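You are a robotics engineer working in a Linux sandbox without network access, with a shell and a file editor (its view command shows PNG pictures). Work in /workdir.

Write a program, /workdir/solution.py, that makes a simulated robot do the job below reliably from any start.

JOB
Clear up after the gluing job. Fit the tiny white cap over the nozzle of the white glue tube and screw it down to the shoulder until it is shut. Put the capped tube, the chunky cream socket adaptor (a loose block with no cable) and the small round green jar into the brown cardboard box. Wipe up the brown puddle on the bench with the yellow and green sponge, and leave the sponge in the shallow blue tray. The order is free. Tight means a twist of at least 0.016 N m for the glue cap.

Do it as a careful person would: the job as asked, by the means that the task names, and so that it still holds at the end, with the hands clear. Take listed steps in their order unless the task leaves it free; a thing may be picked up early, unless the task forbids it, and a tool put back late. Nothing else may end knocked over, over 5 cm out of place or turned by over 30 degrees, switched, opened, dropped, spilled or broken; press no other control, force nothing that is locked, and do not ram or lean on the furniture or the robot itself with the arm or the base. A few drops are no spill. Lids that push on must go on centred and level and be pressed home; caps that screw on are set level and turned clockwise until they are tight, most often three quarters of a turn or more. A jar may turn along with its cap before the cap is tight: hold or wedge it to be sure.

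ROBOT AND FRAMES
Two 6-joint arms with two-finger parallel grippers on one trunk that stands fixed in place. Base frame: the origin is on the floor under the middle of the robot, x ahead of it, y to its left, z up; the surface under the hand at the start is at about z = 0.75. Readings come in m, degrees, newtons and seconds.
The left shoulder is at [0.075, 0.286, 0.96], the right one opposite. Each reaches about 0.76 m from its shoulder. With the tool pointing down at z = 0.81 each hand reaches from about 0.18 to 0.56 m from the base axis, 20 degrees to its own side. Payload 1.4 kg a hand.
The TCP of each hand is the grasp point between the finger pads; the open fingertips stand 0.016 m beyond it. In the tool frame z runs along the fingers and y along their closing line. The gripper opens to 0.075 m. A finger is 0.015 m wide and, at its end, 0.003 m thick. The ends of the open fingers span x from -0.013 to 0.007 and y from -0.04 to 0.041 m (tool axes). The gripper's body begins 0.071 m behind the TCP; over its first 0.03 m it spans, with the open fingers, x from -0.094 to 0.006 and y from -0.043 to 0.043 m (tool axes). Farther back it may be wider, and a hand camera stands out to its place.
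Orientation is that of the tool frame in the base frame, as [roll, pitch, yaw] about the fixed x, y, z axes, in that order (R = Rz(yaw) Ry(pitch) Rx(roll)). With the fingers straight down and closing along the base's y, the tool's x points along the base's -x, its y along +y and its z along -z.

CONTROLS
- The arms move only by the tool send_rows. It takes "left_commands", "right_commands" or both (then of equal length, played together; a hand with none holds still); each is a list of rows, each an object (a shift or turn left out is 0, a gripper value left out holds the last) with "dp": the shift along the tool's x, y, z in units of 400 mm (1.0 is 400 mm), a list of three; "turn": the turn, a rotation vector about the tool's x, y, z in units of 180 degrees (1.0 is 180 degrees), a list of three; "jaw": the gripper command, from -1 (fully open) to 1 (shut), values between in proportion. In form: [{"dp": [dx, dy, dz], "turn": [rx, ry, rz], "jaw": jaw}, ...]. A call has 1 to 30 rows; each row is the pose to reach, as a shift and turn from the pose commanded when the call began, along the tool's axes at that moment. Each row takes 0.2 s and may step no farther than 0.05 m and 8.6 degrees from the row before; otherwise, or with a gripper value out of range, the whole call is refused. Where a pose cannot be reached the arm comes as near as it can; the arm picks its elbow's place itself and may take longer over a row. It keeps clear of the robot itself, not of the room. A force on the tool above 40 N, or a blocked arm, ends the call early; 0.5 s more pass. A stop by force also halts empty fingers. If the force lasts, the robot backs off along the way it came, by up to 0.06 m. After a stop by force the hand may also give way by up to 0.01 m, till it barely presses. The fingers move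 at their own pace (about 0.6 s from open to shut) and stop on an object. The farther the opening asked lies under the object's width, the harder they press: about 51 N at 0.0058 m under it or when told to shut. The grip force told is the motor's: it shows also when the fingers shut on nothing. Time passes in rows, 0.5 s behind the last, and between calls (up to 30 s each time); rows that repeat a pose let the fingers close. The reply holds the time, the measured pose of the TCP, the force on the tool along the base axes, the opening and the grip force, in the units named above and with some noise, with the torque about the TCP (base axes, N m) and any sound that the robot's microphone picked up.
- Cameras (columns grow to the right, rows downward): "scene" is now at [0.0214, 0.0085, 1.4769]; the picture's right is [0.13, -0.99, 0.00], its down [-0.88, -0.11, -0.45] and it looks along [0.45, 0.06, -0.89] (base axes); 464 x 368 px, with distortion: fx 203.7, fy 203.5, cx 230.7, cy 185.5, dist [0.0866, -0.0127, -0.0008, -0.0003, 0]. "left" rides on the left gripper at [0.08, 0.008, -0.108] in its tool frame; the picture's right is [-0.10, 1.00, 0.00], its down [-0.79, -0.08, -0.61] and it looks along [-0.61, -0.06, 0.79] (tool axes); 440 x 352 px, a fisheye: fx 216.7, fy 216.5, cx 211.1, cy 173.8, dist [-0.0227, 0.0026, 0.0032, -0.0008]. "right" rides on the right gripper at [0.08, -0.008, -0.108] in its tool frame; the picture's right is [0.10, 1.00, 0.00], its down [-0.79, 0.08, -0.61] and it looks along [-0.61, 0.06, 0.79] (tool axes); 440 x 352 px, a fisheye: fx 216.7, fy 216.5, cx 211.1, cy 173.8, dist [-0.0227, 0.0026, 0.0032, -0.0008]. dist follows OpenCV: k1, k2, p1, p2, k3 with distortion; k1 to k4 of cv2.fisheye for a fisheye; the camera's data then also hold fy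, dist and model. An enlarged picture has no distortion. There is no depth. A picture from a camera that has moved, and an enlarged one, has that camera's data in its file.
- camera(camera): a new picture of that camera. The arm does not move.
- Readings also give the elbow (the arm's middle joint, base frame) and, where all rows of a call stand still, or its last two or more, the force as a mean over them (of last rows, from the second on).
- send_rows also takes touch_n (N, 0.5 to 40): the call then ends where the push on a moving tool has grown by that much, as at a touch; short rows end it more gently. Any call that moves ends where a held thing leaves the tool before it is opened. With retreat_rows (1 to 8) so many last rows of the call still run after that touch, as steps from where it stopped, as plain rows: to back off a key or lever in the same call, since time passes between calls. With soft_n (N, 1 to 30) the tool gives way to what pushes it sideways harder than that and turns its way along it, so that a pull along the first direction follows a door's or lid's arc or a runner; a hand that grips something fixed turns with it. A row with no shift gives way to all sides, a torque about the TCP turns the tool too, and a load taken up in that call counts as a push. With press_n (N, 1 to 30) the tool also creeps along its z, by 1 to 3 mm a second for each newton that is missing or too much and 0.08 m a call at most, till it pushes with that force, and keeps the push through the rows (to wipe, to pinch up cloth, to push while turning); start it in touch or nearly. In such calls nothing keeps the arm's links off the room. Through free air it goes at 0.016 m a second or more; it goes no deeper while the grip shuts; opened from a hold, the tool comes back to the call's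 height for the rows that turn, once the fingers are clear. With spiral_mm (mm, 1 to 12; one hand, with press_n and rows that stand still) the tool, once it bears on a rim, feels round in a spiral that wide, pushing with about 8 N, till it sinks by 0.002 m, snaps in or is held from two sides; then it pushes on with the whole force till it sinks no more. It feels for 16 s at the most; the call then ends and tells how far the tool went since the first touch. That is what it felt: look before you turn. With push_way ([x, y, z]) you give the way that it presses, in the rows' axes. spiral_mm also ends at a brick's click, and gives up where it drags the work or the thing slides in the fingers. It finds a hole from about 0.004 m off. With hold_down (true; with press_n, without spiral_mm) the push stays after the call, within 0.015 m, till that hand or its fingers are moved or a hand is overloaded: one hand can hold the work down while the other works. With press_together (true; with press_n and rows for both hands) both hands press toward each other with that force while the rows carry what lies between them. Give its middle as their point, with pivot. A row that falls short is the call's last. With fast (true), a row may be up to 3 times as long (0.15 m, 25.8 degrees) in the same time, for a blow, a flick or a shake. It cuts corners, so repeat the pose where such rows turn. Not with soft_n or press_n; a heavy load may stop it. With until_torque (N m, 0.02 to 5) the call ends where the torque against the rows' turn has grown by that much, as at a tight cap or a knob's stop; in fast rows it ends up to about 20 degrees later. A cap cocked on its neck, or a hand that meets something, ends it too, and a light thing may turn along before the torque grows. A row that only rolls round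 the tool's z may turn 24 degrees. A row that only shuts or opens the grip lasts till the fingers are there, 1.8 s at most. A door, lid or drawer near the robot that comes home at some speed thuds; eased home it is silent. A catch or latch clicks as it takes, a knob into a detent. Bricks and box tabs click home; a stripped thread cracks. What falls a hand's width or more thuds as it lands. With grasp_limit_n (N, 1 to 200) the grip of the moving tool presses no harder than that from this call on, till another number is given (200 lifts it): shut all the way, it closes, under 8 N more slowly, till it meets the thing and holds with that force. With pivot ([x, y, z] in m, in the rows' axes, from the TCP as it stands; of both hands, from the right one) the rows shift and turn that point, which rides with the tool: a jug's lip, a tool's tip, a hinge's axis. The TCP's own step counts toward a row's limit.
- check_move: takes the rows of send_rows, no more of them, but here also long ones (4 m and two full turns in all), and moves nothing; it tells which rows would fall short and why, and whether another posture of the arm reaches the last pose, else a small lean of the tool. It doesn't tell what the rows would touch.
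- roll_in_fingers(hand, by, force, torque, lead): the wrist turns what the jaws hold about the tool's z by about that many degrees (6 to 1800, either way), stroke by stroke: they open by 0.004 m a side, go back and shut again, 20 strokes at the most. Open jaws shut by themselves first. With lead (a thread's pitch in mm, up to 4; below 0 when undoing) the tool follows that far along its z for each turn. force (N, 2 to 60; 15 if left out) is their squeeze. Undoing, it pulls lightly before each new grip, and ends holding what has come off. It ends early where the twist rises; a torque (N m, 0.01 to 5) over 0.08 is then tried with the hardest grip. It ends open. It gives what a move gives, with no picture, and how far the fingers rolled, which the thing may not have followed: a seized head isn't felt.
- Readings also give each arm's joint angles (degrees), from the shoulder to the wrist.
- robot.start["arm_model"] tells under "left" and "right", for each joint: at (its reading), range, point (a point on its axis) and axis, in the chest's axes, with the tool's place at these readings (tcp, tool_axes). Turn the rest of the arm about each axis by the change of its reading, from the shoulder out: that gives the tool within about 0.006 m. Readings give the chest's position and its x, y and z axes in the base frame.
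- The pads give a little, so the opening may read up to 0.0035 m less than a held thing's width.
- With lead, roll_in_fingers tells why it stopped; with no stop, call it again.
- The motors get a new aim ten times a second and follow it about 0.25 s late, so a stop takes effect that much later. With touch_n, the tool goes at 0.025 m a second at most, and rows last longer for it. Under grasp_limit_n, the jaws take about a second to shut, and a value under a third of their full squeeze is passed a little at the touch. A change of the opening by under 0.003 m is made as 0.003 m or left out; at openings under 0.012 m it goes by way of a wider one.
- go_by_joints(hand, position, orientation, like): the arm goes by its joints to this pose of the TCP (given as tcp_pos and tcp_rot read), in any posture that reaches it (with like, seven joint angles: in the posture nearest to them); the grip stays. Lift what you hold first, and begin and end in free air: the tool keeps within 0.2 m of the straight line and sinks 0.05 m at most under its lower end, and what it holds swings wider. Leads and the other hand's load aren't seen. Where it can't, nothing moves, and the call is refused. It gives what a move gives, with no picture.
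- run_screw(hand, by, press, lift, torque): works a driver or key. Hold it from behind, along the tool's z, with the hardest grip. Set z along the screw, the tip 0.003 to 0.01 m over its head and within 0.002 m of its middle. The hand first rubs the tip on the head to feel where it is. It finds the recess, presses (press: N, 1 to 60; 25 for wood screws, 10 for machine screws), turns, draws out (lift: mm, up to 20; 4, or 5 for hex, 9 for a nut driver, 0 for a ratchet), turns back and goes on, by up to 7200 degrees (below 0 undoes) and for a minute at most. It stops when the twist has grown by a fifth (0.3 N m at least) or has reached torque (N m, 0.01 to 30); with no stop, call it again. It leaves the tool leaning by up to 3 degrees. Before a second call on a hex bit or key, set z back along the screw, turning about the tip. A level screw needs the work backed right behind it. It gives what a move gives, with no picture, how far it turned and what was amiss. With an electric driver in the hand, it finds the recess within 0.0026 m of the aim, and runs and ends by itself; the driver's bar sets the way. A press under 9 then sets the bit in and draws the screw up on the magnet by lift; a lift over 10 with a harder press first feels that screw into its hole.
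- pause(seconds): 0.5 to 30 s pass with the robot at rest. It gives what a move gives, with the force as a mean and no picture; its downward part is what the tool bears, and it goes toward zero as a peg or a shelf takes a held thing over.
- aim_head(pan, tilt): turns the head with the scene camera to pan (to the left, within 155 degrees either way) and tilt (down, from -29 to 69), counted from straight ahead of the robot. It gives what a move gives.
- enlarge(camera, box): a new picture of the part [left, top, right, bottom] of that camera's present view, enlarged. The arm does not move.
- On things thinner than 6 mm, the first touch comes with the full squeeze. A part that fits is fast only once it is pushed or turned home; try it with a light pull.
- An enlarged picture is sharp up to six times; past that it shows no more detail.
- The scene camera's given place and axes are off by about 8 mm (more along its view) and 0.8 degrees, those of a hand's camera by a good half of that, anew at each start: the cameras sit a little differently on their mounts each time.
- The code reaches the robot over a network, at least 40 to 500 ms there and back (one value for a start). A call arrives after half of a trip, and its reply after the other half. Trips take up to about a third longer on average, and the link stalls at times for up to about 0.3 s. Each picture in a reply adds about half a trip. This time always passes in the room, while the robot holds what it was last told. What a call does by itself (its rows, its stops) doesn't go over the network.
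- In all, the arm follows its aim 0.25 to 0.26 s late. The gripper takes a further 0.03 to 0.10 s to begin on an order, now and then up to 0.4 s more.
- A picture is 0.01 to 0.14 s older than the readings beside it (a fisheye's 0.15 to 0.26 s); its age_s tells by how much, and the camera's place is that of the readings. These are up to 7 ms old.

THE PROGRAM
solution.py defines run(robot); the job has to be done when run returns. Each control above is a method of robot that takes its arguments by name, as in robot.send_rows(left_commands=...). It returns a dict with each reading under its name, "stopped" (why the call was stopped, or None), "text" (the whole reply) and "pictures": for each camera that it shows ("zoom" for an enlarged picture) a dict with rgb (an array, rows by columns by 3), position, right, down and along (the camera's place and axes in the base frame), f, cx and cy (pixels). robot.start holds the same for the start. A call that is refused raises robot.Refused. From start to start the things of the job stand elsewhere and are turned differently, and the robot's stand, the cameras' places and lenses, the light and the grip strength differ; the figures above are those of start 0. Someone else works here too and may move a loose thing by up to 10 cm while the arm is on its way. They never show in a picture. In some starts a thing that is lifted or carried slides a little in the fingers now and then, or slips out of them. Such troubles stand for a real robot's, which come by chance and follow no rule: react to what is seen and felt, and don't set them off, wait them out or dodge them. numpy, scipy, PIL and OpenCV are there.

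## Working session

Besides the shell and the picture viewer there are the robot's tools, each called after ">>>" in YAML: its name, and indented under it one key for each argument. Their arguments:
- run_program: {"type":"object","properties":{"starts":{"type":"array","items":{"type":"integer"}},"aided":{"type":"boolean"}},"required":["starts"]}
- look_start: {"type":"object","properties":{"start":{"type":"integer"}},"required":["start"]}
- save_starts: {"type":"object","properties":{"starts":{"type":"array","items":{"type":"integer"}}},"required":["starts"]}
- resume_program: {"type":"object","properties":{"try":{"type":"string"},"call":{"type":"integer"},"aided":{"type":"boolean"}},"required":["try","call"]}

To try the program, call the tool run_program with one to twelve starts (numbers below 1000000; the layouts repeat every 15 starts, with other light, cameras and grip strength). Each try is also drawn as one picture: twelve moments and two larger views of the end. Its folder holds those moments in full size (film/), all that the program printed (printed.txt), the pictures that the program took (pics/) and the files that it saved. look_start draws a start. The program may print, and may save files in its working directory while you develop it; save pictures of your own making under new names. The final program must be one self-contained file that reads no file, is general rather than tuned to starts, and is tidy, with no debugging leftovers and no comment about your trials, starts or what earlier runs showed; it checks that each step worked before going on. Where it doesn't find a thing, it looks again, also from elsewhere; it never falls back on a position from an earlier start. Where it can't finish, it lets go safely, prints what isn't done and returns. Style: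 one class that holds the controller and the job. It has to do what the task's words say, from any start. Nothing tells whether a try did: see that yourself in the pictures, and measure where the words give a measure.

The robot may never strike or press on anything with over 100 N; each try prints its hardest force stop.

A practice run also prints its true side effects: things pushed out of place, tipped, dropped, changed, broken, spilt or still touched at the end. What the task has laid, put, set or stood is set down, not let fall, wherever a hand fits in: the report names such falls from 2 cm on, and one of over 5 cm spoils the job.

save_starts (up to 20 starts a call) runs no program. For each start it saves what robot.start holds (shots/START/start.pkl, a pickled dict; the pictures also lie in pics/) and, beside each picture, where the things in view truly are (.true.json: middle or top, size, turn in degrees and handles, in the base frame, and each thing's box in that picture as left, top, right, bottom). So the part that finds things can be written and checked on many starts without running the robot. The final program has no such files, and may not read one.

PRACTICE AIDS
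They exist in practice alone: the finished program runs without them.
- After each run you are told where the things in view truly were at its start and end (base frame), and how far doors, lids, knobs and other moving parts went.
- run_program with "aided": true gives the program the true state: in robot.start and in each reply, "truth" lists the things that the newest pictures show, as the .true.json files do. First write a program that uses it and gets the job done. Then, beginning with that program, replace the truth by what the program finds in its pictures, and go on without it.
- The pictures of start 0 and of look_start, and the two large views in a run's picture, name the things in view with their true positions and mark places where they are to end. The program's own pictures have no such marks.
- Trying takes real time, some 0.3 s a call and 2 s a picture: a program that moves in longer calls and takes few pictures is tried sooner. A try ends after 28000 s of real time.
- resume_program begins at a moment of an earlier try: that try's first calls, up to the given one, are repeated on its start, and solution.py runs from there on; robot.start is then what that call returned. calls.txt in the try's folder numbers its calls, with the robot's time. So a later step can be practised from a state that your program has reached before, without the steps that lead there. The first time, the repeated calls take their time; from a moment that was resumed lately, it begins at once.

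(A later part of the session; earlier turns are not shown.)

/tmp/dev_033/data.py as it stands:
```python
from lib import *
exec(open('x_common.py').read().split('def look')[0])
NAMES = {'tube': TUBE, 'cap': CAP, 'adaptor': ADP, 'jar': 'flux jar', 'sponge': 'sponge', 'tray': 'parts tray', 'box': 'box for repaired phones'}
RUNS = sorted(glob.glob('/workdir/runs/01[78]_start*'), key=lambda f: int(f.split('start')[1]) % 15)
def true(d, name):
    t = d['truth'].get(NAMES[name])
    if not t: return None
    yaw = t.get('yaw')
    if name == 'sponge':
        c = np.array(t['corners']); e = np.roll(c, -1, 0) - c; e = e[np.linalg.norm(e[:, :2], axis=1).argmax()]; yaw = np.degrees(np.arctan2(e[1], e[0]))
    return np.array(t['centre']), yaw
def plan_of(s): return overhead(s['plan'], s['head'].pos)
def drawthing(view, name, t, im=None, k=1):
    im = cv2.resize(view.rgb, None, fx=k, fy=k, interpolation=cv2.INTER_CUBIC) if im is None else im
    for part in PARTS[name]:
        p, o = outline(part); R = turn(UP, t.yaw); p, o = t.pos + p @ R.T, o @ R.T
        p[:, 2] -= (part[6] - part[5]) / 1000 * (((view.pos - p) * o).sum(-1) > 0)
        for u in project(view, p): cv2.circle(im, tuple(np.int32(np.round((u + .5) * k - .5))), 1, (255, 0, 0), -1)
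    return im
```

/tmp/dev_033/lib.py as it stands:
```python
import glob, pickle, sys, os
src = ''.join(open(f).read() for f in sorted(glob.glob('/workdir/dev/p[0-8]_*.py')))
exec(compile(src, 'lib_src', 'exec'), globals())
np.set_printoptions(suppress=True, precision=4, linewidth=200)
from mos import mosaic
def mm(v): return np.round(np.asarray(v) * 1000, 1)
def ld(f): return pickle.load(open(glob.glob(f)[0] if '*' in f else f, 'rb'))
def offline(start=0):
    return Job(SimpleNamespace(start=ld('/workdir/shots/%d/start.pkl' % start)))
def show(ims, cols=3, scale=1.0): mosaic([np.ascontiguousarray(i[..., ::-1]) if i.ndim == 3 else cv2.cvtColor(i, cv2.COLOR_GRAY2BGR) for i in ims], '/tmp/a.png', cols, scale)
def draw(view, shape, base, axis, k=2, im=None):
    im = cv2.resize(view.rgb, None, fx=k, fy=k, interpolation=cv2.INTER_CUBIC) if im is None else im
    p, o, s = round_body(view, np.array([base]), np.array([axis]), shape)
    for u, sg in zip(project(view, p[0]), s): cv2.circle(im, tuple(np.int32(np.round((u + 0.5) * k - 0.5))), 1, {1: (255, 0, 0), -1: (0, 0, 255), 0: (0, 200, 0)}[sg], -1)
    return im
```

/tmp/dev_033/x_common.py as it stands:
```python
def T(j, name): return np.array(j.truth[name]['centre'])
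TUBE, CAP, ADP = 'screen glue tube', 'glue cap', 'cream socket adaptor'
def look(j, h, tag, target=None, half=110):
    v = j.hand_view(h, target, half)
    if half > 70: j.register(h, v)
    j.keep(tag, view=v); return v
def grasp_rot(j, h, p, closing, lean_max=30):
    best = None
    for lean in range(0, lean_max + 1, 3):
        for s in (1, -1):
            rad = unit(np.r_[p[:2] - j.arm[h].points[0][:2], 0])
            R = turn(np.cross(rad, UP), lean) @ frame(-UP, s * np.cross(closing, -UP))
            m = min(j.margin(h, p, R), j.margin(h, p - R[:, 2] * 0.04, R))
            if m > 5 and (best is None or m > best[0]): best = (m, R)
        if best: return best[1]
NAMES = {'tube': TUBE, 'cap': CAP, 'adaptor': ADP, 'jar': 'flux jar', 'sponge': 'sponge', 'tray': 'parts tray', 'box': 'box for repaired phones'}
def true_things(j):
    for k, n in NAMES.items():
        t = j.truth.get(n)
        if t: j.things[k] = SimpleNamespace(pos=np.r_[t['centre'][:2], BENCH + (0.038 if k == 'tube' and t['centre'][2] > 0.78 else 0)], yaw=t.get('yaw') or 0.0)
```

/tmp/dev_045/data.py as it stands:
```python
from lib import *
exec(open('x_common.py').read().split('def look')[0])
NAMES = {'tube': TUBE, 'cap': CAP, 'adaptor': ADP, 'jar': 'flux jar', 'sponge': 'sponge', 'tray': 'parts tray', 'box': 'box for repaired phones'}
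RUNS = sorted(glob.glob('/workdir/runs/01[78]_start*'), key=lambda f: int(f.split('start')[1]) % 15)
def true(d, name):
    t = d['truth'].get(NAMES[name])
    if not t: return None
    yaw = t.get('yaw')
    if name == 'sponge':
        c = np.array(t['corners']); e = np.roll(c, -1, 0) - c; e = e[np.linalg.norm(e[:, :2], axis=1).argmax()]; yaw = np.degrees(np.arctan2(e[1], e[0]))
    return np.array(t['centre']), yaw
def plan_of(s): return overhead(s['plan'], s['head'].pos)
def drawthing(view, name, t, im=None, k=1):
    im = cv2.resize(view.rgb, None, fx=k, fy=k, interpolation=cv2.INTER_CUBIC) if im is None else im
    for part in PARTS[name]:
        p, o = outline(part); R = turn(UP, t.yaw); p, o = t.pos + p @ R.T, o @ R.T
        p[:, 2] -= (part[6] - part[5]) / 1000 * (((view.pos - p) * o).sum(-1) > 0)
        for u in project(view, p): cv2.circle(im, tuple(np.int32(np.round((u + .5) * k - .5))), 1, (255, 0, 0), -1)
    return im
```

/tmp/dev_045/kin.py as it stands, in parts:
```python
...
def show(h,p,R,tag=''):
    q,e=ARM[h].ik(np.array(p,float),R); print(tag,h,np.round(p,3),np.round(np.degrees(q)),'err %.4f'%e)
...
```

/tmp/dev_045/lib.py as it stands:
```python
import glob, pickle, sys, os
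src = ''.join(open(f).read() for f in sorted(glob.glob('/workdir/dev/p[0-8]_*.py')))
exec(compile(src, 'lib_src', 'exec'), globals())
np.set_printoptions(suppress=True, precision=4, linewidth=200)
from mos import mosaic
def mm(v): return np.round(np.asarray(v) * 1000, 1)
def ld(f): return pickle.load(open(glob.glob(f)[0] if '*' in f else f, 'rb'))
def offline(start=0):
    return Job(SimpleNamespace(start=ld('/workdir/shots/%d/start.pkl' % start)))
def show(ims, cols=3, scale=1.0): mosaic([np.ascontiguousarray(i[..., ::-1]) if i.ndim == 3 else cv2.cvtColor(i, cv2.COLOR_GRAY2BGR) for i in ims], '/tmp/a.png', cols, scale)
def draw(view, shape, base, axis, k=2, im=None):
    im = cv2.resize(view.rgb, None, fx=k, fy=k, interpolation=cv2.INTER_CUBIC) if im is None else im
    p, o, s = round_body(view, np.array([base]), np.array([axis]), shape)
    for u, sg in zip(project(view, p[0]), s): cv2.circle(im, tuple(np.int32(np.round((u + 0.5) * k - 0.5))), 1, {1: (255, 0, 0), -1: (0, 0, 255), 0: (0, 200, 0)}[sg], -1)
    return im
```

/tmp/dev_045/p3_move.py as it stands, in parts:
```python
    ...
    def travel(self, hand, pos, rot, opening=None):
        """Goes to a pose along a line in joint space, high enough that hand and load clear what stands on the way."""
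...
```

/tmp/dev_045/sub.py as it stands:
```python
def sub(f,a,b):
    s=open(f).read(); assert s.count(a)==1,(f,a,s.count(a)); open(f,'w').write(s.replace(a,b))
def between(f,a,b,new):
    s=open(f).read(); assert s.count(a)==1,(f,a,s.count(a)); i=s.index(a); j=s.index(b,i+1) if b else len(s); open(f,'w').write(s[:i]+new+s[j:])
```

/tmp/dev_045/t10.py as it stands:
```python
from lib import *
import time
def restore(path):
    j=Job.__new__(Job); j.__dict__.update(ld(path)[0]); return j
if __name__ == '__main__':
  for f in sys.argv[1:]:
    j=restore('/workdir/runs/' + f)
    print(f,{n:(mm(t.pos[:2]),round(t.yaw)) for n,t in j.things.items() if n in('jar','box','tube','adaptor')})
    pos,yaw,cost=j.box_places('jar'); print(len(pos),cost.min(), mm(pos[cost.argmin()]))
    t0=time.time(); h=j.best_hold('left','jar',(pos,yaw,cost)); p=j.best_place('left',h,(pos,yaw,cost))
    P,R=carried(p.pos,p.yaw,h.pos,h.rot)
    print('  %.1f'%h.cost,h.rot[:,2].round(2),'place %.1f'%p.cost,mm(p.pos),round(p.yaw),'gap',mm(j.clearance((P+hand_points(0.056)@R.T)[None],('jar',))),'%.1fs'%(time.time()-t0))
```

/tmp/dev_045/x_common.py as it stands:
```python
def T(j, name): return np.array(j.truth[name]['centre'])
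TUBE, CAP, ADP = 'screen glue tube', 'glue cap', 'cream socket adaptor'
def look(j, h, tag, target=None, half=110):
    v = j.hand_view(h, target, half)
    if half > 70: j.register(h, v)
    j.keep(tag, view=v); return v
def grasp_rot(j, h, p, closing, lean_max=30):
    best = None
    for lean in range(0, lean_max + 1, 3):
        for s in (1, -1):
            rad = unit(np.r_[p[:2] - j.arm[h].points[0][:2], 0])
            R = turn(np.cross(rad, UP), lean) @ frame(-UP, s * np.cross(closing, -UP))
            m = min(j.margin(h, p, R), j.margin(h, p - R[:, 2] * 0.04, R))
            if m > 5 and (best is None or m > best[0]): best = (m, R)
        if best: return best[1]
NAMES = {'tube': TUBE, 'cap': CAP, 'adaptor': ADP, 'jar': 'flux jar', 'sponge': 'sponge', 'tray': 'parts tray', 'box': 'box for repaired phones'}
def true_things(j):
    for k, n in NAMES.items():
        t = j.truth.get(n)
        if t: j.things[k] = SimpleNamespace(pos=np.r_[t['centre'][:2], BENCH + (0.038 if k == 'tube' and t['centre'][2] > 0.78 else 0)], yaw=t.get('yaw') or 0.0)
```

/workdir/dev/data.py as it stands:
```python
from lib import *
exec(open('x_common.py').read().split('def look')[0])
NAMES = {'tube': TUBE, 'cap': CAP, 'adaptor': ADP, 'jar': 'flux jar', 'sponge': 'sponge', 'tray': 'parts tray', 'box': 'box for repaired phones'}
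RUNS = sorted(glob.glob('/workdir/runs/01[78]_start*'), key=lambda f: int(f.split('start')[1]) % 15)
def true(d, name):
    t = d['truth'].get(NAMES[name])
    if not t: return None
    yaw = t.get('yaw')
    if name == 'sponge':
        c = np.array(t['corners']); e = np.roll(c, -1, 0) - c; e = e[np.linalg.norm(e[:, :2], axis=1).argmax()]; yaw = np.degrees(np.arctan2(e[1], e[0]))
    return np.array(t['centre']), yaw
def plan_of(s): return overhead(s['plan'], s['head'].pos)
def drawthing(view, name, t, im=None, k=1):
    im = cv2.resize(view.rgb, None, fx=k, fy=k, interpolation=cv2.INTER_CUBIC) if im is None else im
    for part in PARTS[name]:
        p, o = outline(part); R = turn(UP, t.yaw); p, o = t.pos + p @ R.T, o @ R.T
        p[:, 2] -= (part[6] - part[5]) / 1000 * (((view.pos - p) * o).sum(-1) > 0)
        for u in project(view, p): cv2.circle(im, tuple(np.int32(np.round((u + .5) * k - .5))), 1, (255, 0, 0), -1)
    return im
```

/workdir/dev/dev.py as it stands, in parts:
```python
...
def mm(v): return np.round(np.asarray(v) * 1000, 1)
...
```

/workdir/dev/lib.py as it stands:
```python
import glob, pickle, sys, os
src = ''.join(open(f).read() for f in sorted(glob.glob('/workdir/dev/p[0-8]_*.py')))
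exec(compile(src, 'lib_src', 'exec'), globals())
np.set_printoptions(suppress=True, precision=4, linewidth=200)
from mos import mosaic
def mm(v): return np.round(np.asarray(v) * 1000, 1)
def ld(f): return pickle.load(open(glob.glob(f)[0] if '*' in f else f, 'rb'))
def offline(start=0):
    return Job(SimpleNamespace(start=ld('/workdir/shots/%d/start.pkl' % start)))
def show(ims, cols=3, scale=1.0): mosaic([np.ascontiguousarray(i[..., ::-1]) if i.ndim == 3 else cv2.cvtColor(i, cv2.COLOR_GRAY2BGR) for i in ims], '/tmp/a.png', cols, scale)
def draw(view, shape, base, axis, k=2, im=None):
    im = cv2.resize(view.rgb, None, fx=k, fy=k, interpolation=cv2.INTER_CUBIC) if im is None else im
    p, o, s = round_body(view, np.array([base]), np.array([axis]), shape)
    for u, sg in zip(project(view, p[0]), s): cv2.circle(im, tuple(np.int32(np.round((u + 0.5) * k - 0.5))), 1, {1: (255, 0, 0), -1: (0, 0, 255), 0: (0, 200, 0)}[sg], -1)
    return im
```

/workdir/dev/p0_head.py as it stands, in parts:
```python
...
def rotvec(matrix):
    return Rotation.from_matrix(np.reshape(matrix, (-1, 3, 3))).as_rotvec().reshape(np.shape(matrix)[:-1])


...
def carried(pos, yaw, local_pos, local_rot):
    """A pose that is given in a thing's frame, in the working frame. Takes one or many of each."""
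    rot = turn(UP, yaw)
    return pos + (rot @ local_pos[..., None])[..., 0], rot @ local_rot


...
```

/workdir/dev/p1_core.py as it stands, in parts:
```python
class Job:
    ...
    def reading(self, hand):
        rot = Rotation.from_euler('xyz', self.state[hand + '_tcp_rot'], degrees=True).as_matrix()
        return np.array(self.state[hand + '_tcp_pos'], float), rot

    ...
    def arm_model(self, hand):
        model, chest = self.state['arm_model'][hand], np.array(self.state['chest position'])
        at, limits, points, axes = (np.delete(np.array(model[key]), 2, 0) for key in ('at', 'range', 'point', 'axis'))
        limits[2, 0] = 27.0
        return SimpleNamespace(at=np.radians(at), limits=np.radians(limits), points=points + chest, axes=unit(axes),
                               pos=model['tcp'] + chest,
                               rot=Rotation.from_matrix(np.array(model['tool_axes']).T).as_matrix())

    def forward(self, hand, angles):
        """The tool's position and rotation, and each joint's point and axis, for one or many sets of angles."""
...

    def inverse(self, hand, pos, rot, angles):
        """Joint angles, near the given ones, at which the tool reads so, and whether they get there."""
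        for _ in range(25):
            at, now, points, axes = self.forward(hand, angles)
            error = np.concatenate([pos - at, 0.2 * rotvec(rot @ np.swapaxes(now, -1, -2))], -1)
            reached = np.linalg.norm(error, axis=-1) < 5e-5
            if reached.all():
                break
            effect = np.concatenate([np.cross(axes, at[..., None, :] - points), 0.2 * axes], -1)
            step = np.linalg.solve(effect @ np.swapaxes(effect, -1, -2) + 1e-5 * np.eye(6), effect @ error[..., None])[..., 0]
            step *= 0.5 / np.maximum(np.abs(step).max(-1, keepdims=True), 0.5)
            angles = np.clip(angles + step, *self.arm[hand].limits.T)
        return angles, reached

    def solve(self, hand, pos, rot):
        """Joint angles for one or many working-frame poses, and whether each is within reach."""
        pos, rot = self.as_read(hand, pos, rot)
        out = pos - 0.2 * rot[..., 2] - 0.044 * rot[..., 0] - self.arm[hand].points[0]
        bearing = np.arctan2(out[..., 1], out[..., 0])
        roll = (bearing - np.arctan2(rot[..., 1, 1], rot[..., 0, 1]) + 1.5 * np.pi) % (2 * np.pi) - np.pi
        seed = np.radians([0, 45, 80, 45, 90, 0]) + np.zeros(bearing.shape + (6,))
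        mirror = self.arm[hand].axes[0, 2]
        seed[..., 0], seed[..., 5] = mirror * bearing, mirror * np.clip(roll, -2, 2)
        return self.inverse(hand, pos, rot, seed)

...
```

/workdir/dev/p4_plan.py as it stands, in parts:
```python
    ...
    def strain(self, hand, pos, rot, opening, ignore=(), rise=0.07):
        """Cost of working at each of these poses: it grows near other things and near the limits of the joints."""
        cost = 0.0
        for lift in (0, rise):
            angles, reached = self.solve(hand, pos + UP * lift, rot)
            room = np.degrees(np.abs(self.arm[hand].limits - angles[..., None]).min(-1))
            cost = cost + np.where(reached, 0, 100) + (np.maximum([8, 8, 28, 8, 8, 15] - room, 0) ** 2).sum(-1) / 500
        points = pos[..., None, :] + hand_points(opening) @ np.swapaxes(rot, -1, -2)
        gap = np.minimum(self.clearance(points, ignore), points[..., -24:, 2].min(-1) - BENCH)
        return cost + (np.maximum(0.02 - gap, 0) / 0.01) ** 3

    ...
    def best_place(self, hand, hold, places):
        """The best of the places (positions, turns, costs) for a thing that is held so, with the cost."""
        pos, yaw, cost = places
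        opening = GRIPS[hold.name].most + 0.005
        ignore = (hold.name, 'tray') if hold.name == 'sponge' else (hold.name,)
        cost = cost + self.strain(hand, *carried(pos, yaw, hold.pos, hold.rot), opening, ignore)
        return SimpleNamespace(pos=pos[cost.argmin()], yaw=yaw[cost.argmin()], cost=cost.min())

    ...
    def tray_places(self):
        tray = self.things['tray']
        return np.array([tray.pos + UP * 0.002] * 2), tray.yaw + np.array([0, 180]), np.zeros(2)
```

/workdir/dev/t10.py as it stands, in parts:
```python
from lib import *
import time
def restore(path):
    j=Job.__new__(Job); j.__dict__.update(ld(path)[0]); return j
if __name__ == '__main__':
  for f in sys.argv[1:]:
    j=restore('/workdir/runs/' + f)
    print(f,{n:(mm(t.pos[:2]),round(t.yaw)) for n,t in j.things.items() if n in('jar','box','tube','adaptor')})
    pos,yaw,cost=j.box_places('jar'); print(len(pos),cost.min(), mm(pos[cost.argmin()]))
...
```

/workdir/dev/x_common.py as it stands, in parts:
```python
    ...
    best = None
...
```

View /tmp/a.png

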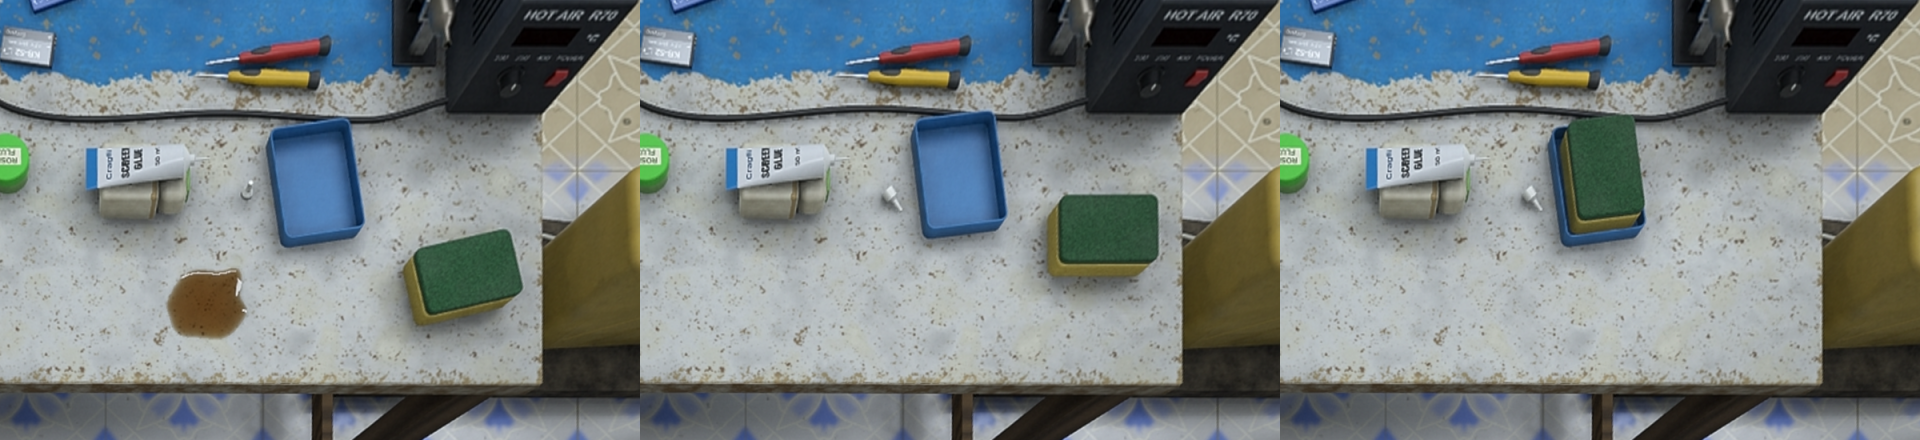

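```bash
cd /workdir/dev; sed -n 50,54p ../runs/047_start51/calls.txt | cut -c1-400; cat > t18.py <<'E'
from t10 import *
d = '/workdir/runs/047_start51/'
j = restore(d + sorted(os.path.basename(f) for f in glob.glob(d + 'cp*'))[0])
for k in ('k047_r', 'k057_r'):
    s = ld(d + k + '.pkl'); print(k, s['state']['right_joint angles'], s['state']['right_tcp_rot'], mm(s['pose']['right'][0]))
print(np.degrees(j.arm['right'].limits).T)
s = ld(d + 'k047_r.pkl'); j.state.update(s['state']); j.things = s['things']; j.load = s['load']; j.mount = s['mount']
p, R = s['pose']['right']; rp, rR = j.reading('right'); j.offset['right'] = (p - rp, rR.T @ R)
load = j.load['right']; place = j.best_place('right', load, j.tray_places()); print(place)
for yaw in j.tray_places()[1]:
    pos, rot = carried(place.pos, yaw, load.pos, load.rot); over = j.things['tray'].pos - 0.022 * rot[:, 0]
    for P in (pos, np.r_[over[:2], pos[2] + 0.043]):
        a, ok = j.solve('right', P, rot); print(round(yaw), mm(P), np.degrees(a).round(), ok, j.strain('right', P[None], rot[None], 0.064, ('sponge', 'tray')))
E
python3 t18.py
```

```text
50 92.8 s send_rows
51 94.0 s send_rows
52 98.5 s send_rows
53 99.8 s send_rows
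54 104.5 s send_rows
k047_r [19.7, 33.4, 0.0, 104.4, 37.5, 89.0, 96.9] [175.4, -1.6, 102.9] [ 407.4 -131.4  793.8]
k057_r [-3.8, 46.1, 0.0, 83.4, 51.3, 88.7, -91.8] [179.3, 1.4, -91.9] [ 475.9 -358.7  791.1]
[[-148.  -88.   27.  -88.    2. -118.]
 [ 173.  118.  175.   88.  178.  118.]]
namespace(pos=array([ 0.4919, -0.2322,  0.752 ]), yaw=np.float64(188.7192721866265), cost=np.float64(0.7923477678784002))
9 [ 491.2 -232.3  778.5] [  14.   37.  103.   37.   95. -118.] False [200.9]
9 [ 470.2 -235.5  821.5] [  14.   28.  106.   43.   95. -118.] False [200.9]
189 [ 492.7 -232.1  778.5] [ 8. 66. 49. 69. 85.  1.] True [0.7917]
189 [ 513.7 -228.9  821.5] [ 8. 77. 27. 88. 85.  1.] False [203.392]
```

View /workdir/runs/047_start51/film.png

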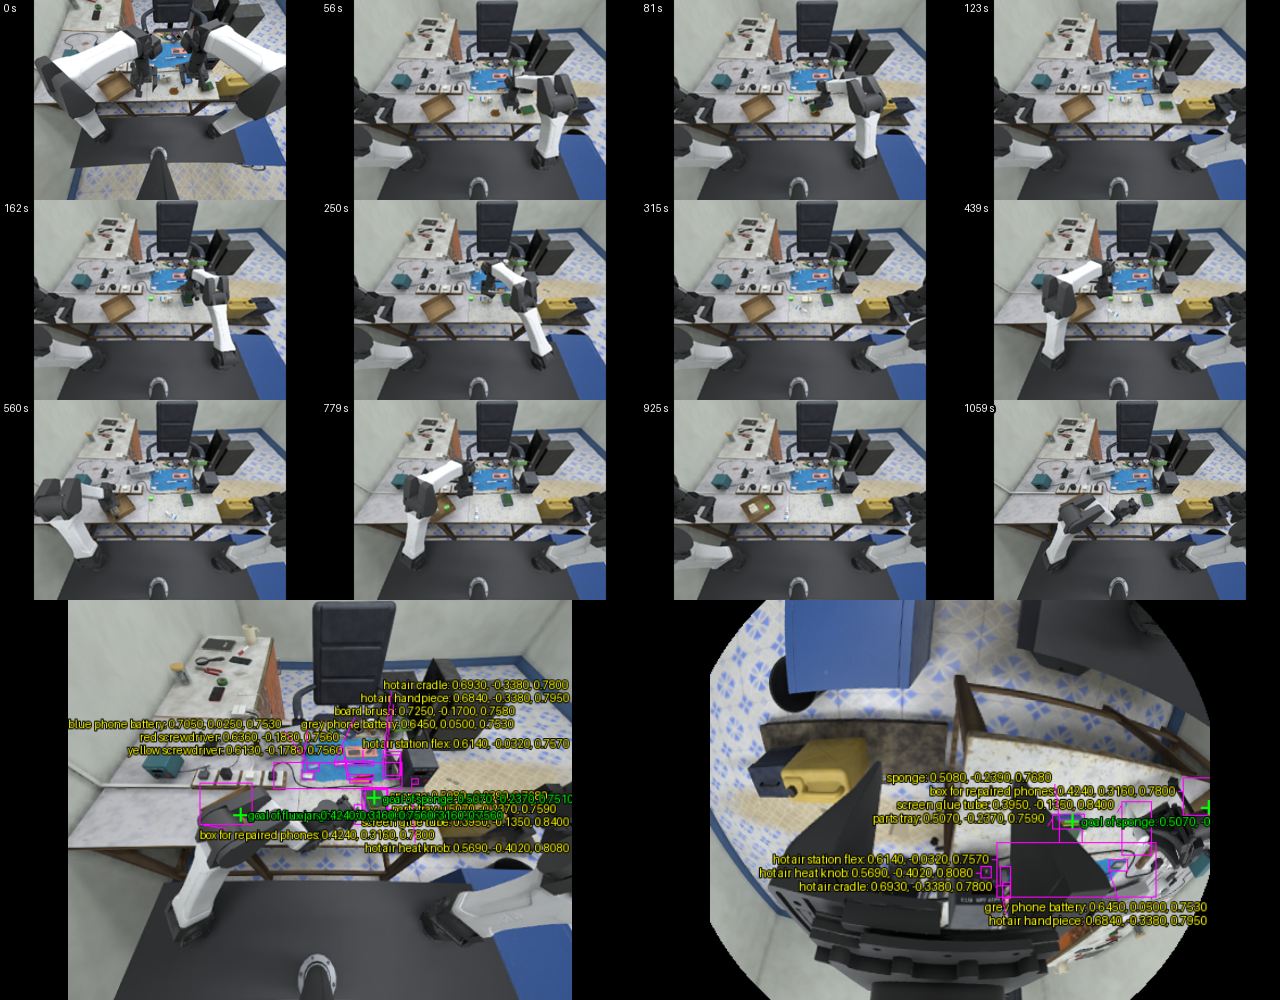

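```bash
cd /workdir/dev; cat >> t18.py <<'E'
print(np.array(j.state['arm_model']['right']['range']).T)
a0, _ = j.solve('right', np.array([0.4059, -0.1252, 0.8005]), R); p0, R0 = j.forward('right', a0)[:2]
j.state['right_tcp_pos'] = p0; j.state['right_tcp_rot'] = Rotation.from_matrix(R0).as_euler('xyz', degrees=True); j.state['right_joint angles'] = np.insert(np.degrees(a0), 2, 0); j.command['right'] = (p0, R0)
def play(hand, path, **o):
    a = a0
    for p_, r_, _ in path[-9:]:
        a, ok = j.inverse('right', p_, r_, a); print(mm(p_ + j.offset['right'][0]), r_[:, 2].round(2), np.degrees(a).round(), ok)
    raise SystemExit
j.play = play; j.travel('right', P, rot)
E
python3 t18.py | tail -11
```

```text
[[-148.  -88.    0.    2.  -88.    2. -118.]
 [ 173.  118.    0.  175.   88.  178.  118.]]
[ 465.2 -181.2  868.7] [-0.13  0.04 -0.99] [12. 60. 40. 87. 86. 35.] True
[ 484.2 -188.   864.8] [-0.08  0.05 -1.  ] [12. 65. 31. 88. 86. 28.] False
[ 491.6 -197.9  837.5] [-0.1   0.05 -0.99] [11. 70. 27. 88. 86. 22.] False
[ 483.5 -210.9  810.3] [-0.16  0.05 -0.99] [10. 74. 27. 88. 86. 15.] True
[ 473.6 -218.2  784. ] [-0.22  0.04 -0.97] [ 9. 77. 28. 87. 85. 11.] True
[ 463.6 -225.6  757.7] [-0.28  0.04 -0.96] [ 9. 81. 27. 88. 85.  8.] True
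[ 475.  -227.7  788.9] [-0.21  0.05 -0.98] [ 9. 75. 31. 86. 85.  6.] True
[ 486.4 -229.9  820.2] [-0.14  0.06 -0.99] [ 8. 71. 31. 86. 85.  3.] True
[ 497.8 -232.   851.4] [-0.07  0.08 -0.99] [ 8. 68. 27. 88. 85.  1.] False
```

```bash
cd /workdir/dev; cat > ed.py <<'E'
from sub import *
sub('p1_core.py', "        limits[2, 0] = 27.0\n", "        limits = limits + (1.5, -1.5)\n        limits[2, 0] = 30.0  # a straighter elbow is hard to steer\n")
between('p1_core.py', "    def inverse(self, hand, pos, rot, angles):", "    def solve(", '''    def inverse(self, hand, pos, rot, angles):
        """Joint angles, near the given ones, at which the tool reads so or as nearly as can be, and whether it does."""
        low, high = np.minimum(self.arm[hand].limits[:, 0], angles), np.maximum(self.arm[hand].limits[:, 1], angles)
        for _ in range(25):
            at, now, points, axes = self.forward(hand, angles)
            error = np.concatenate([pos - at, 0.07 * rotvec(rot @ np.swapaxes(now, -1, -2))], -1)[..., None]
            reached = np.linalg.norm(error, axis=(-2, -1)) < 3e-5
            if reached.all():
                break
            effect = np.concatenate([np.cross(axes, at[..., None, :] - points), 0.07 * axes], -1)
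            for _ in range(3):  # joints that would pass their limits are left out
                step = np.linalg.solve(effect @ np.swapaxes(effect, -1, -2) + 1e-5 * np.eye(6), effect @ error)[..., 0]
                effect[np.where(step < 0, angles <= low, angles >= high)] = 0
            step *= 0.5 / np.maximum(np.abs(step).max(-1, keepdims=True), 0.5)
            angles = np.clip(angles + step, low, high)
        return angles, reached

''')
sub('p4_plan.py', "[8, 8, 28, 8, 8, 15] - room", "[7, 7, 26, 7, 7, 14] - room")
E
python3 ed.py; sed -i 's/^j = restore.*/&\nj.arm = offline(0).arm/' t18.py; python3 t18.py | tail -16;  grep -n "^PICK left adaptor" ../runs/047_start52/log.txt
```

```text
namespace(pos=array([ 0.4919, -0.2322,  0.752 ]), yaw=np.float64(188.7192721866265), cost=np.float64(0.8988191234463496))
9 [ 491.2 -232.3  778.5] [  24.   54.   77.   59.  114. -116.] False [200.784]
9 [ 470.2 -235.5  821.5] [  25.   45.   84.   62.  115. -116.] False [200.784]
189 [ 492.7 -232.1  778.5] [ 8. 66. 49. 69. 85.  1.] True [0.8953]
189 [ 513.7 -228.9  821.5] [ 8. 70. 30. 81. 85.  1.] False [202.8053]
[[-148.  -88.    0.    2.  -88.    2. -118.]
 [ 173.  118.    0.  175.   88.  178.  118.]]
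[ 464.8 -151.   868.3] [ 0.02  0.06 -1.  ] [15. 46. 64. 68. 87. 56.] True
[ 472.7 -158.7  868.2] [ 0.01  0.06 -1.  ] [14. 49. 58. 71. 87. 49.] True
[ 480.1 -167.2  868.2] [ 0.01  0.06 -1.  ] [13. 53. 52. 74. 87. 42.] True
[ 486.9 -176.4  868.1] [ 0.    0.06 -1.  ] [12. 56. 46. 77. 86. 36.] True
[ 493.2 -186.2  868. ] [-0.01  0.07 -1.  ] [12. 59. 40. 80. 86. 29.] True
[ 498.8 -196.6  868. ] [-0.01  0.07 -1.  ] [11. 64. 32. 84. 86. 22.] True
[ 497.  -208.8  869.4] [-0.03  0.07 -1.  ] [10. 64. 30. 86. 86. 16.] False
[ 499.9 -220.2  878.1] [-0.01  0.08 -1.  ] [ 9. 63. 30. 86. 85.  9.] True
[ 501.4 -231.8  877.8] [-0.01  0.09 -1.  ] [ 8. 63. 30. 86. 85.  1.] True
278:PICK left adaptor cost -0.5 z [ 0.  0. -1.] x [-1.  0.  0.]
```

```bash
cd /workdir/dev; awk '/^PICK left adaptor/{p=1} p' ../runs/047_start52/log.txt | head -56 | cut -c1-200 | grep -v TEXT; grep SURVEY ../runs/047_start52/log.txt | tail -4 | cut -c1-200
```

```text
PICK left adaptor cost -0.5 z [ 0.  0. -1.] x [-1.  0.  0.]
#268 551s send l 24 at [400.2 -64.  854.6] F [-0.2, 1.4, -0.3] w 0.0453 0.0  
#269 552s send l 1 at [398.9 -63.8 840. ] F [4.8, -3.7, -0.6] w 0.075 0.1  
  reg left 319 [12.8 10.4 -5.9] change [ 1.6  1.9 -1.3] [-0.1 -0.  -0.4]
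  sight adaptor [-0.9  0.8  0. ] 0.3 q0.70
#272 557s send l 2 at [399.2 -64.9 819.3] F [3.0, -0.8, 2.3] w 0.075 0.0  
  reg left 288 [12.7 10.4 -5.5] change [-0.1 -0.   0.4] [0.1 0.1 0.1]
  sight adaptor [0. 0. 0.] 0.0 q0.68
#275 561s send l 5 at [398.2 -63.2 776.2] F [1.2, -1.1, 2.0] w 0.075 0.1  
#276 563s send l 1 at [397.3 -64.1 772.5] F [-5.1, 3.4, 0.1] w 0.075 0.0  
#277 565s send l 3 at [397.5 -64.  772.6] F [-4.9, 3.7, 1.8] w 0.0536 32.3  {'grasp_limit_n': 35}
#278 567s send l 3 at [395.6 -62.1 792.1] F [-2.0, 2.3, 0.2] w 0.0536 31.5  
#279 573s send l 23 at [407.8 268.4 858.2] F [8.0, -2.2, -1.3] w 0.0536 30.8  
#280 574s send l 1 at [407.2 267.4 858.3] F [6.7, -2.0, -0.7] w 0.0534 29.9  
  reg left False [ 6.5  3.7 -0.1] change [0. 0. 0.] [0. 0. 0.]
  sight box [-4.   7.9  0. ] 0.4 q0.82
PUT left adaptor [370.3 253.8 753. ] 324 cost -0.5
#283 580s send l 7 at [369.5 254.3 803. ] F [-2.6, 1.0, 9.3] w 0.0534 29.8  
#284 582s send l 5 at [369.8 254.7 801.4] F [-0.3, -0.5, 17.9] w 0.0534 29.8  
SETBACK #284 ['attempt', 'pack', 'put_into', 'put', 'put'] something is in the way under the adaptor
#285 583s send r 1 at [ 219.8 -500.2  999.5] F [-3.4, 3.2, -3.7] w 0.0646 0.1  
#286 585s send l 3 at [369.6 254.3 839.1] F [-4.2, 1.5, -2.3] w 0.0534 30.1  
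#287 588s send l 12 at [396.1  40.9 859.6] F [-3.5, 4.5, -0.4] w 0.0534 29.7  
#288 590s send l 3 at [397.2  42.4 803.8] F [2.3, -1.3, 3.7] w 0.0534 30.8  
  reg left 149 [11.3  4.6 -0.6] change [ 0.5 -2.   1.1] [-0.2  0.1  0.1]
PUT left adaptor [400.  40. 750.] 0 cost 0.4
#291 594s send l 2 at [397.6  40.8 804.2] F [3.6, -3.1, 9.8] w 0.0534 29.8  
#292 596s send l 6 at [397.   39.5 802.9] F [4.6, -2.6, 13.6] w 0.0534 30.2  
#293 598s send l 3 at [394.6  41.8 779.2] F [-2.3, 2.9, 3.3] w 0.0683 0.1  
#294 600s send l 3 at [393.7  42.6 818.4] F [0.3, 0.2, -3.2] w 0.0683 0.1  
#295 606s send l 25 at [ 219.9  470.9 1001.7] F [5.6, 2.2, 2.3] w 0.0683 0.1  
#296 607s send l 1 at [ 220.2  471.2 1002.4] F [4.1, 3.7, 1.9] w 0.0683 0.0  
#297 608s go_b l 0 at [ 220.5  471.3 1002.3] F [0.2, -0.4, -1.0] w 0.0683 0.0  
checkpoint 297
SURVEY #300 14s tub 389,139 343 q0.00 ada 402,37 -0 q0.00 jar 526,66 -27 q0.79 box 386,96 75 q0.73 spo 514,-260 88 q0.90 tra 514,-261 88 q0.75 wet 0 packed ['tube', 'adaptor']
PICK left jar cost 0.5 z [ 0.26  0.09 -0.96] x [-0.9  -0.33 -0.28]
#301 623s send l 25 at [529.1  64.  845. ] F [5.2, -3.6, 0.7] w 0.0683 0.2  
#302 624s send l 1 at [525.4  66.7 841.4] F [-3.1, 1.8, -1.8] w 0.0683 0.0  
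  reg left 147 [ 8.9  2.8 -2.4] change [-1.4 -0.3  1.1] [-0.1  0.4 -0.1]
  sight jar [0.4 0.1 0. ] 0.0 q0.71
#305 628s send l 2 at [529.6  65.9 808.4] F [0.9, -0.1, 2.0] w 0.0683 0.0  
  reg left 119 [ 7.9  1.1 -1.8] change [-1.  -1.8  0.7] [ 0.2 -0.1  0.2]
  sight jar [-0.3  0.2  0. ] 0.0 q0.64
#308 633s send l 4 at [528.3  64.8 778.4] F [0.3, 0.0, 2.3] w 0.0683 0.0  
#309 634s send l 1 at [525.9  66.3 775.1] F [-4.8, 1.5, 1.0] w 0.0683 0.1  
#310 635s send l 1 at [526.8  66.  772.7] F [-6.8, 3.4, 1.0] w 0.0683 0.0  
#311 638s send l 3 at [528.7  64.6 773.3] F [0.3, 0.2, 2.8] w 0.0453 25.8  {'grasp_limit_n': 25}
#312 639s send l 3 at [525.9  66.3 792.4] F [0.3, -0.4, -3.0] w 0.0453 25.8  
#313 642s send l 9 at [374.4 101.8 875.1] F [4.2, -2.1, -1.3] w 0.0453 25.5  
#314 643s send l 1 at [375.7 102.5 872.7] F [-2.8, 2.1, 0.1] w 0.0453 25.3  
  reg left 25 [12.3  3.1 -0.5] change [ 2.5 -2.  -0.4] [ 0.  -0.3 -0. ]
  sight box [-0.3 -1.8  0. ] -1.0 q0.89
PUT left jar [332.2  82.  753. ] 314 cost -0.2
#317 650s send l 8 at [333.8  79.9 791.9] F [-0.2, 0.9, 0.9] w 0.0453 26.2  
#318 651s send l 3 at [333.6  82.2 777.3] F [-0.2, 0.5, 3.8] w 0.0453 25.8  
#319 653s send l 3 at [334.   81.7 776. ] F [-1.3, 0.1, 1.9] w 0.0561 0.0  
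SURVEY #241 26s tub 433,299 323 q0.00 ada 506,-68 270 q0.50 jar 526,66 -0 q0.88 box 414,260 54 q0.82 spo 514,-260 88 q0.89 tra 514,-261 89 q0.75 wet 0 packed ['tube']
SURVEY #267 16s tub 433,299 323 q0.00 ada 399,-62 59 q0.60 jar 526,66 -15 q0.88 box 414,260 53 q0.82 spo 514,-260 88 q0.90 tra 514,-261 89 q0.75 wet 0 packed ['tube']
SURVEY #300 14s tub 389,139 343 q0.00 ada 402,37 -0 q0.00 jar 526,66 -27 q0.79 box 386,96 75 q0.73 spo 514,-260 88 q0.90 tra 514,-261 88 q0.75 wet 0 packed ['tube', 'adaptor']
SURVEY #326 14s tub 389,139 343 q0.00 ada 402,37 -0 q0.00 jar 334,86 86 q0.00 box 386,96 75 q0.73 spo 514,-260 88 q0.90 tra 514,-261 88 q0.75 wet 0 packed ['tube', 'adaptor', 'jar']
```

```bash
cd /workdir/dev; cat > t12.py <<'E'
from data import *
d = '/workdir/runs/047_start52/'
print(sorted(os.listdir(d + 'pics'))[-12:])
show([ld(d + 'k%s.pkl' % k)['view'].rgb for k in ('274_l', '282_l', '290_l')] + [ld(d + 'k300_survey.pkl')['plan'][250:602, 350:790]], 4, 1.0)
E
python3 t12.py
```

```text
['346_zoom.json', '346_zoom.png', '349_zoom.json', '349_zoom.png', '358_left.json', '358_left.png', '367_zoom.json', '367_zoom.png', '368_zoom.json', '368_zoom.png', '369_zoom.json', '369_zoom.png']
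```

View /tmp/a.png

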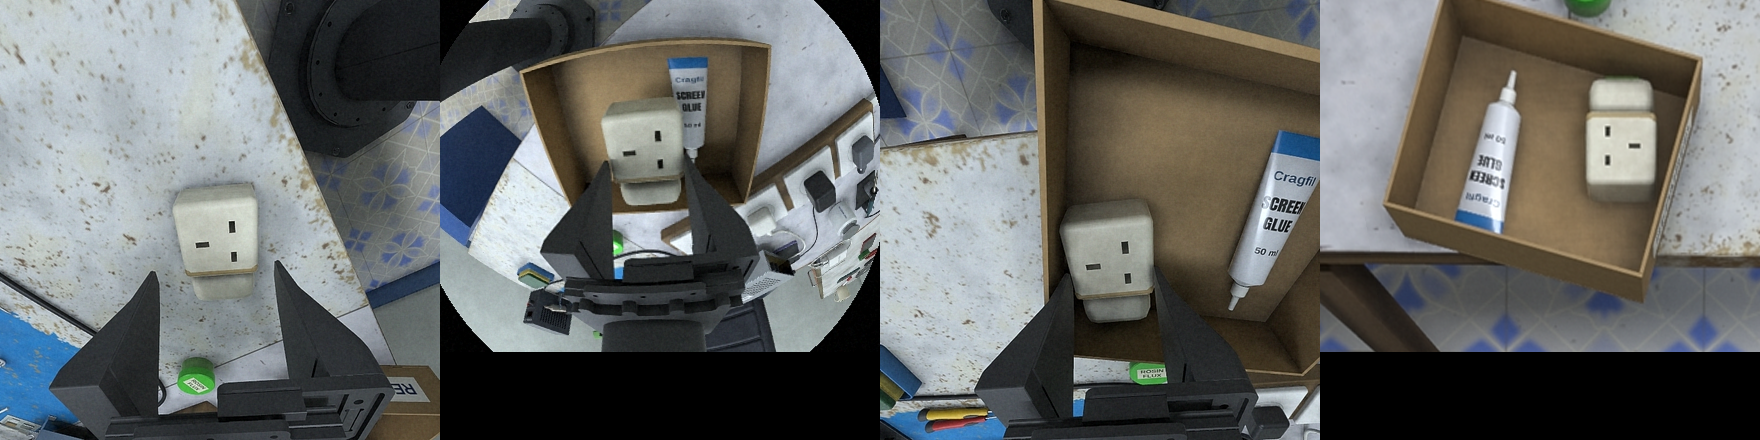

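```bash
cd /workdir/dev; L=../runs/047_start53/log.txt; for n in 79 135 256; do grep -B9 -A7 "^#$n " $L | grep -v TEXT | cut -c1-170; echo; done; cat > t12.py <<'E'
from data import *
ims = []
for f in sorted(glob.glob('/workdir/runs/047_start53/k*_survey.pkl'))[3:9]:
    s = ld(f); ims.append(s['plan'][150:550, 600:1150]); print(f[-15:])
show(ims, 3, 1)
E
python3 t12.py
```

```text
  sight tube [ 3. -0.  0.] 1.2 q0.48
#71 144s send r 2 at [ 503.5 -126.2  836.2] F [0.0, 0.4, 2.0] w 0.0467 0.2  
  reg right 247 [ 1.7 -5.7 -2.6] change [-0.1  2.5  2.9] [ 0.1  0.1 -0.2]
  sight tube [-1.3  0.2  0. ] -1.4 q0.47
#74 148s send r 4 at [ 503.2 -124.2  807.4] F [-2.5, -1.0, 2.0] w 0.0467 0.0  
#75 148s send r 1 at [ 503.1 -126.4  808.8] F [-2.6, -0.5, -0.2] w 0.0467 0.1  
#76 149s send r 1 at [ 502.8 -124.7  808. ] F [-3.4, -2.4, 0.2] w 0.0467 0.0  
#77 150s send r 3 at [ 502.4 -125.6  802. ] F [-0.5, -1.0, 3.1] w 0.0467 0.0  
#78 153s send r 3 at [ 501.  -125.7  802.4] F [6.5, 4.7, 5.7] w 0.0308 16.4  {'grasp_limit_n': 20}
#79 155s send r 3 at [ 500.1 -125.2  828.5] F [3.7, 1.5, -0.7] w 0.0179 0.0 stopped in row 3 (right hand): the held thing left the tool; the commanded pose is now the mea
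SETBACK #79 ['attempt', 'close_tube', '<genexpr>', 'within_reach', 'pick', 'pick', 'glide', 'play'] the right hand stopped: stopped in row 3 (right hand): the held thing 
#80 156s send r 3 at [ 500.6 -126.   867.2] F [-0.4, -0.1, -2.0] w 0.0 26.1  
#81 159s send r 10 at [ 421.3 -125.8  829.9] F [6.2, 3.8, -1.2] w 0.0 26.7  
#82 160s send r 2 at [ 420.8 -127.   790.1] F [0.8, -0.9, 2.2] w 0.0 26.5  
#83 161s send r 3 at [ 420.9 -127.1  789.7] F [-0.1, 0.5, 1.7] w 0.0148 0.1  
#84 163s send r 3 at [ 421.7 -127.6  829.9] F [0.0, -1.0, -2.5] w 0.0148 0.0  

  sight tube [-1.2  2.3  0. ] -2.7 q0.76
#127 251s send l 2 at [393.6 -66.3 799.4] F [0.5, -1.2, 1.9] w 0.0471 0.1  
  reg left 167 [ -1.8 -10.2  -3.4] change [-0.4  0.4  0.8] [0.2 0.1 0.2]
  sight tube [ 1.2 -1.6  0. ] 1.9 q0.77
#130 255s send l 4 at [393.  -65.9 768.6] F [0.1, 0.9, 1.1] w 0.0471 0.0  
#131 256s send l 1 at [395.3 -66.6 769.3] F [3.1, -3.3, -1.6] w 0.0471 0.1  
#132 257s send l 3 at [394.9 -66.9 764.5] F [-5.6, 6.2, 3.8] w 0.0471 0.1  
#133 259s send l 3 at [394.1 -65.8 764.4] F [1.7, -3.7, 3.9] w 0.0308 16.3  {'grasp_limit_n': 20}
#134 261s send l 3 at [392.4 -65.2 786.8] F [-0.2, 0.1, -3.8] w 0.0308 15.8  
#135 263s send l 21 at [391.6 -63.9 846. ] F [-4.0, 4.9, -2.0] w 0.003 0.1 stopped in row 5 (left hand): the held thing left the tool; the commanded pose is now the measu
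SETBACK #135 ['attempt', 'close_tube', 'present_tube', 'present_tube', 'travel', 'glide', 'play'] the left hand stopped: stopped in row 5 (left hand): the held thing left
#136 264s send r 1 at [ 220.7 -498.8  999.8] F [-0.7, 1.2, -2.2] w 0.0448 0.0  
#137 266s send l 3 at [392.  -63.9 846.1] F [0.2, 0.6, 0.0] w 0.0148 0.0  
#138 267s send l 3 at [392.  -63.9 882.3] F [-1.0, 0.2, -1.4] w 0.0148 0.1  
#139 273s send l 30 at [238.2 465.5 997. ] F [3.9, 3.9, 2.7] w 0.0148 0.1  
#140 274s send l 1 at [ 221.1  468.8 1001.5] F [4.3, 3.0, 2.1] w 0.0148 0.0  

#247 487s send r 3 at [ 502.5 -226.8  775. ] F [1.8, -0.3, 1.5] L [ 378.8 -129.   856. ] [-0.5, 0.6, 0.3] w 0.0247 0.0  
#248 488s send r 1 at [ 502.1 -226.1  772.3] F [-4.2, -0.7, 1.1] L [ 378.6 -128.4  854.8] [0.0, 1.2, -0.5] w 0.0247 0.2  
#249 489s send r 1 at [ 504.  -226.5  772.4] F [-1.9, -0.8, 1.3] L [ 378.6 -128.4  854.9] [-0.9, 1.4, -0.8] w 0.0247 0.0  
#250 490s send r 1 at [ 503.7 -224.8  772.7] F [-2.7, -1.1, 0.2] L [ 378.6 -128.5  854.9] [-0.5, 1.6, 0.4] w 0.0247 0.1  
#251 491s send r 1 at [ 503.9 -226.8  773.2] F [2.3, 0.3, -0.7] L [ 378.6 -128.5  855. ] [-0.7, 0.3, 0.1] w 0.0247 0.0  
#252 492s send r 1 at [ 504.2 -225.9  773.4] F [6.6, 2.0, -1.5] L [ 378.7 -128.5  855. ] [-0.8, 0.6, -0.7] w 0.0247 0.0  
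#253 493s send r 1 at [ 503.9 -225.5  773.5] F [1.3, -0.4, -0.5] L [ 378.5 -129.2  854.9] [-0.8, 2.8, 0.6] w 0.0247 0.1  
#254 495s send r 3 at [ 503.8 -224.2  773.3] F [0.9, -0.2, 0.8] L [ 378.5 -129.2  855.3] [0.7, 1.1, 0.2] w 0.0068 19.0  {'grasp_limit_n': 15}
#255 496s send r 3 at [ 504.3 -224.5  798.9] F [8.1, 1.9, -2.5] L [ 378.5 -129.3  855.4] [1.5, -0.6, -1.0] w 0.0068 18.9  
#256 499s send r 21 at [ 519.8 -222.6  900.1] F [0.8, 0.0, -0.1] L [ 378.1 -128.5  853.8] [1.3, -0.9, 2.0] w 0.0 37.1 stopped in row 8 (right hand): the held thing left t
SETBACK #256 ['attempt', 'close_tube', 'seat_cap', 'hover', 'travel', 'glide', 'play'] the right hand stopped: stopped in row 8 (right hand): the held thing left t
#257 501s send r 3 at [ 519.7 -222.3  900.1] F [-0.6, -0.3, 0.1] L [ 377.9 -128.7  853.9] [0.8, 1.2, 0.4] w 0.0148 0.2  
#258 502s send r 3 at [ 517.9 -222.3  866.6] F [6.6, 0.3, 1.7] L [ 377.9 -128.6  853.9] [-0.4, -0.4, -0.1] w 0.0148 0.1  
#259 507s send r 23 at [ 221.1 -502.9 1003.5] F [4.1, -3.0, 2.8] L [ 378.5 -128.1  853.6] [-1.8, 1.7, 0.7] w 0.0148 0.0  
#260 508s send r 1 at [ 218.9 -500.8 1001.1] F [1.5, 0.0, 1.9] L [ 378.2 -128.3  853.5] [-0.8, 2.0, 1.7] w 0.0148 0.2  
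#261 509s go_b r 0 at [ 219.2 -500.4 1001.2] F [0.7, 0.0, 0.0] L [ 377.6 -128.7  853.4] [-0.8, 1.8, 1.7] w 0.0148 0.0  

k091_survey.pkl
k116_survey.pkl
k145_survey.pkl
k170_survey.pkl
k196_survey.pkl
k221_survey.pkl
```

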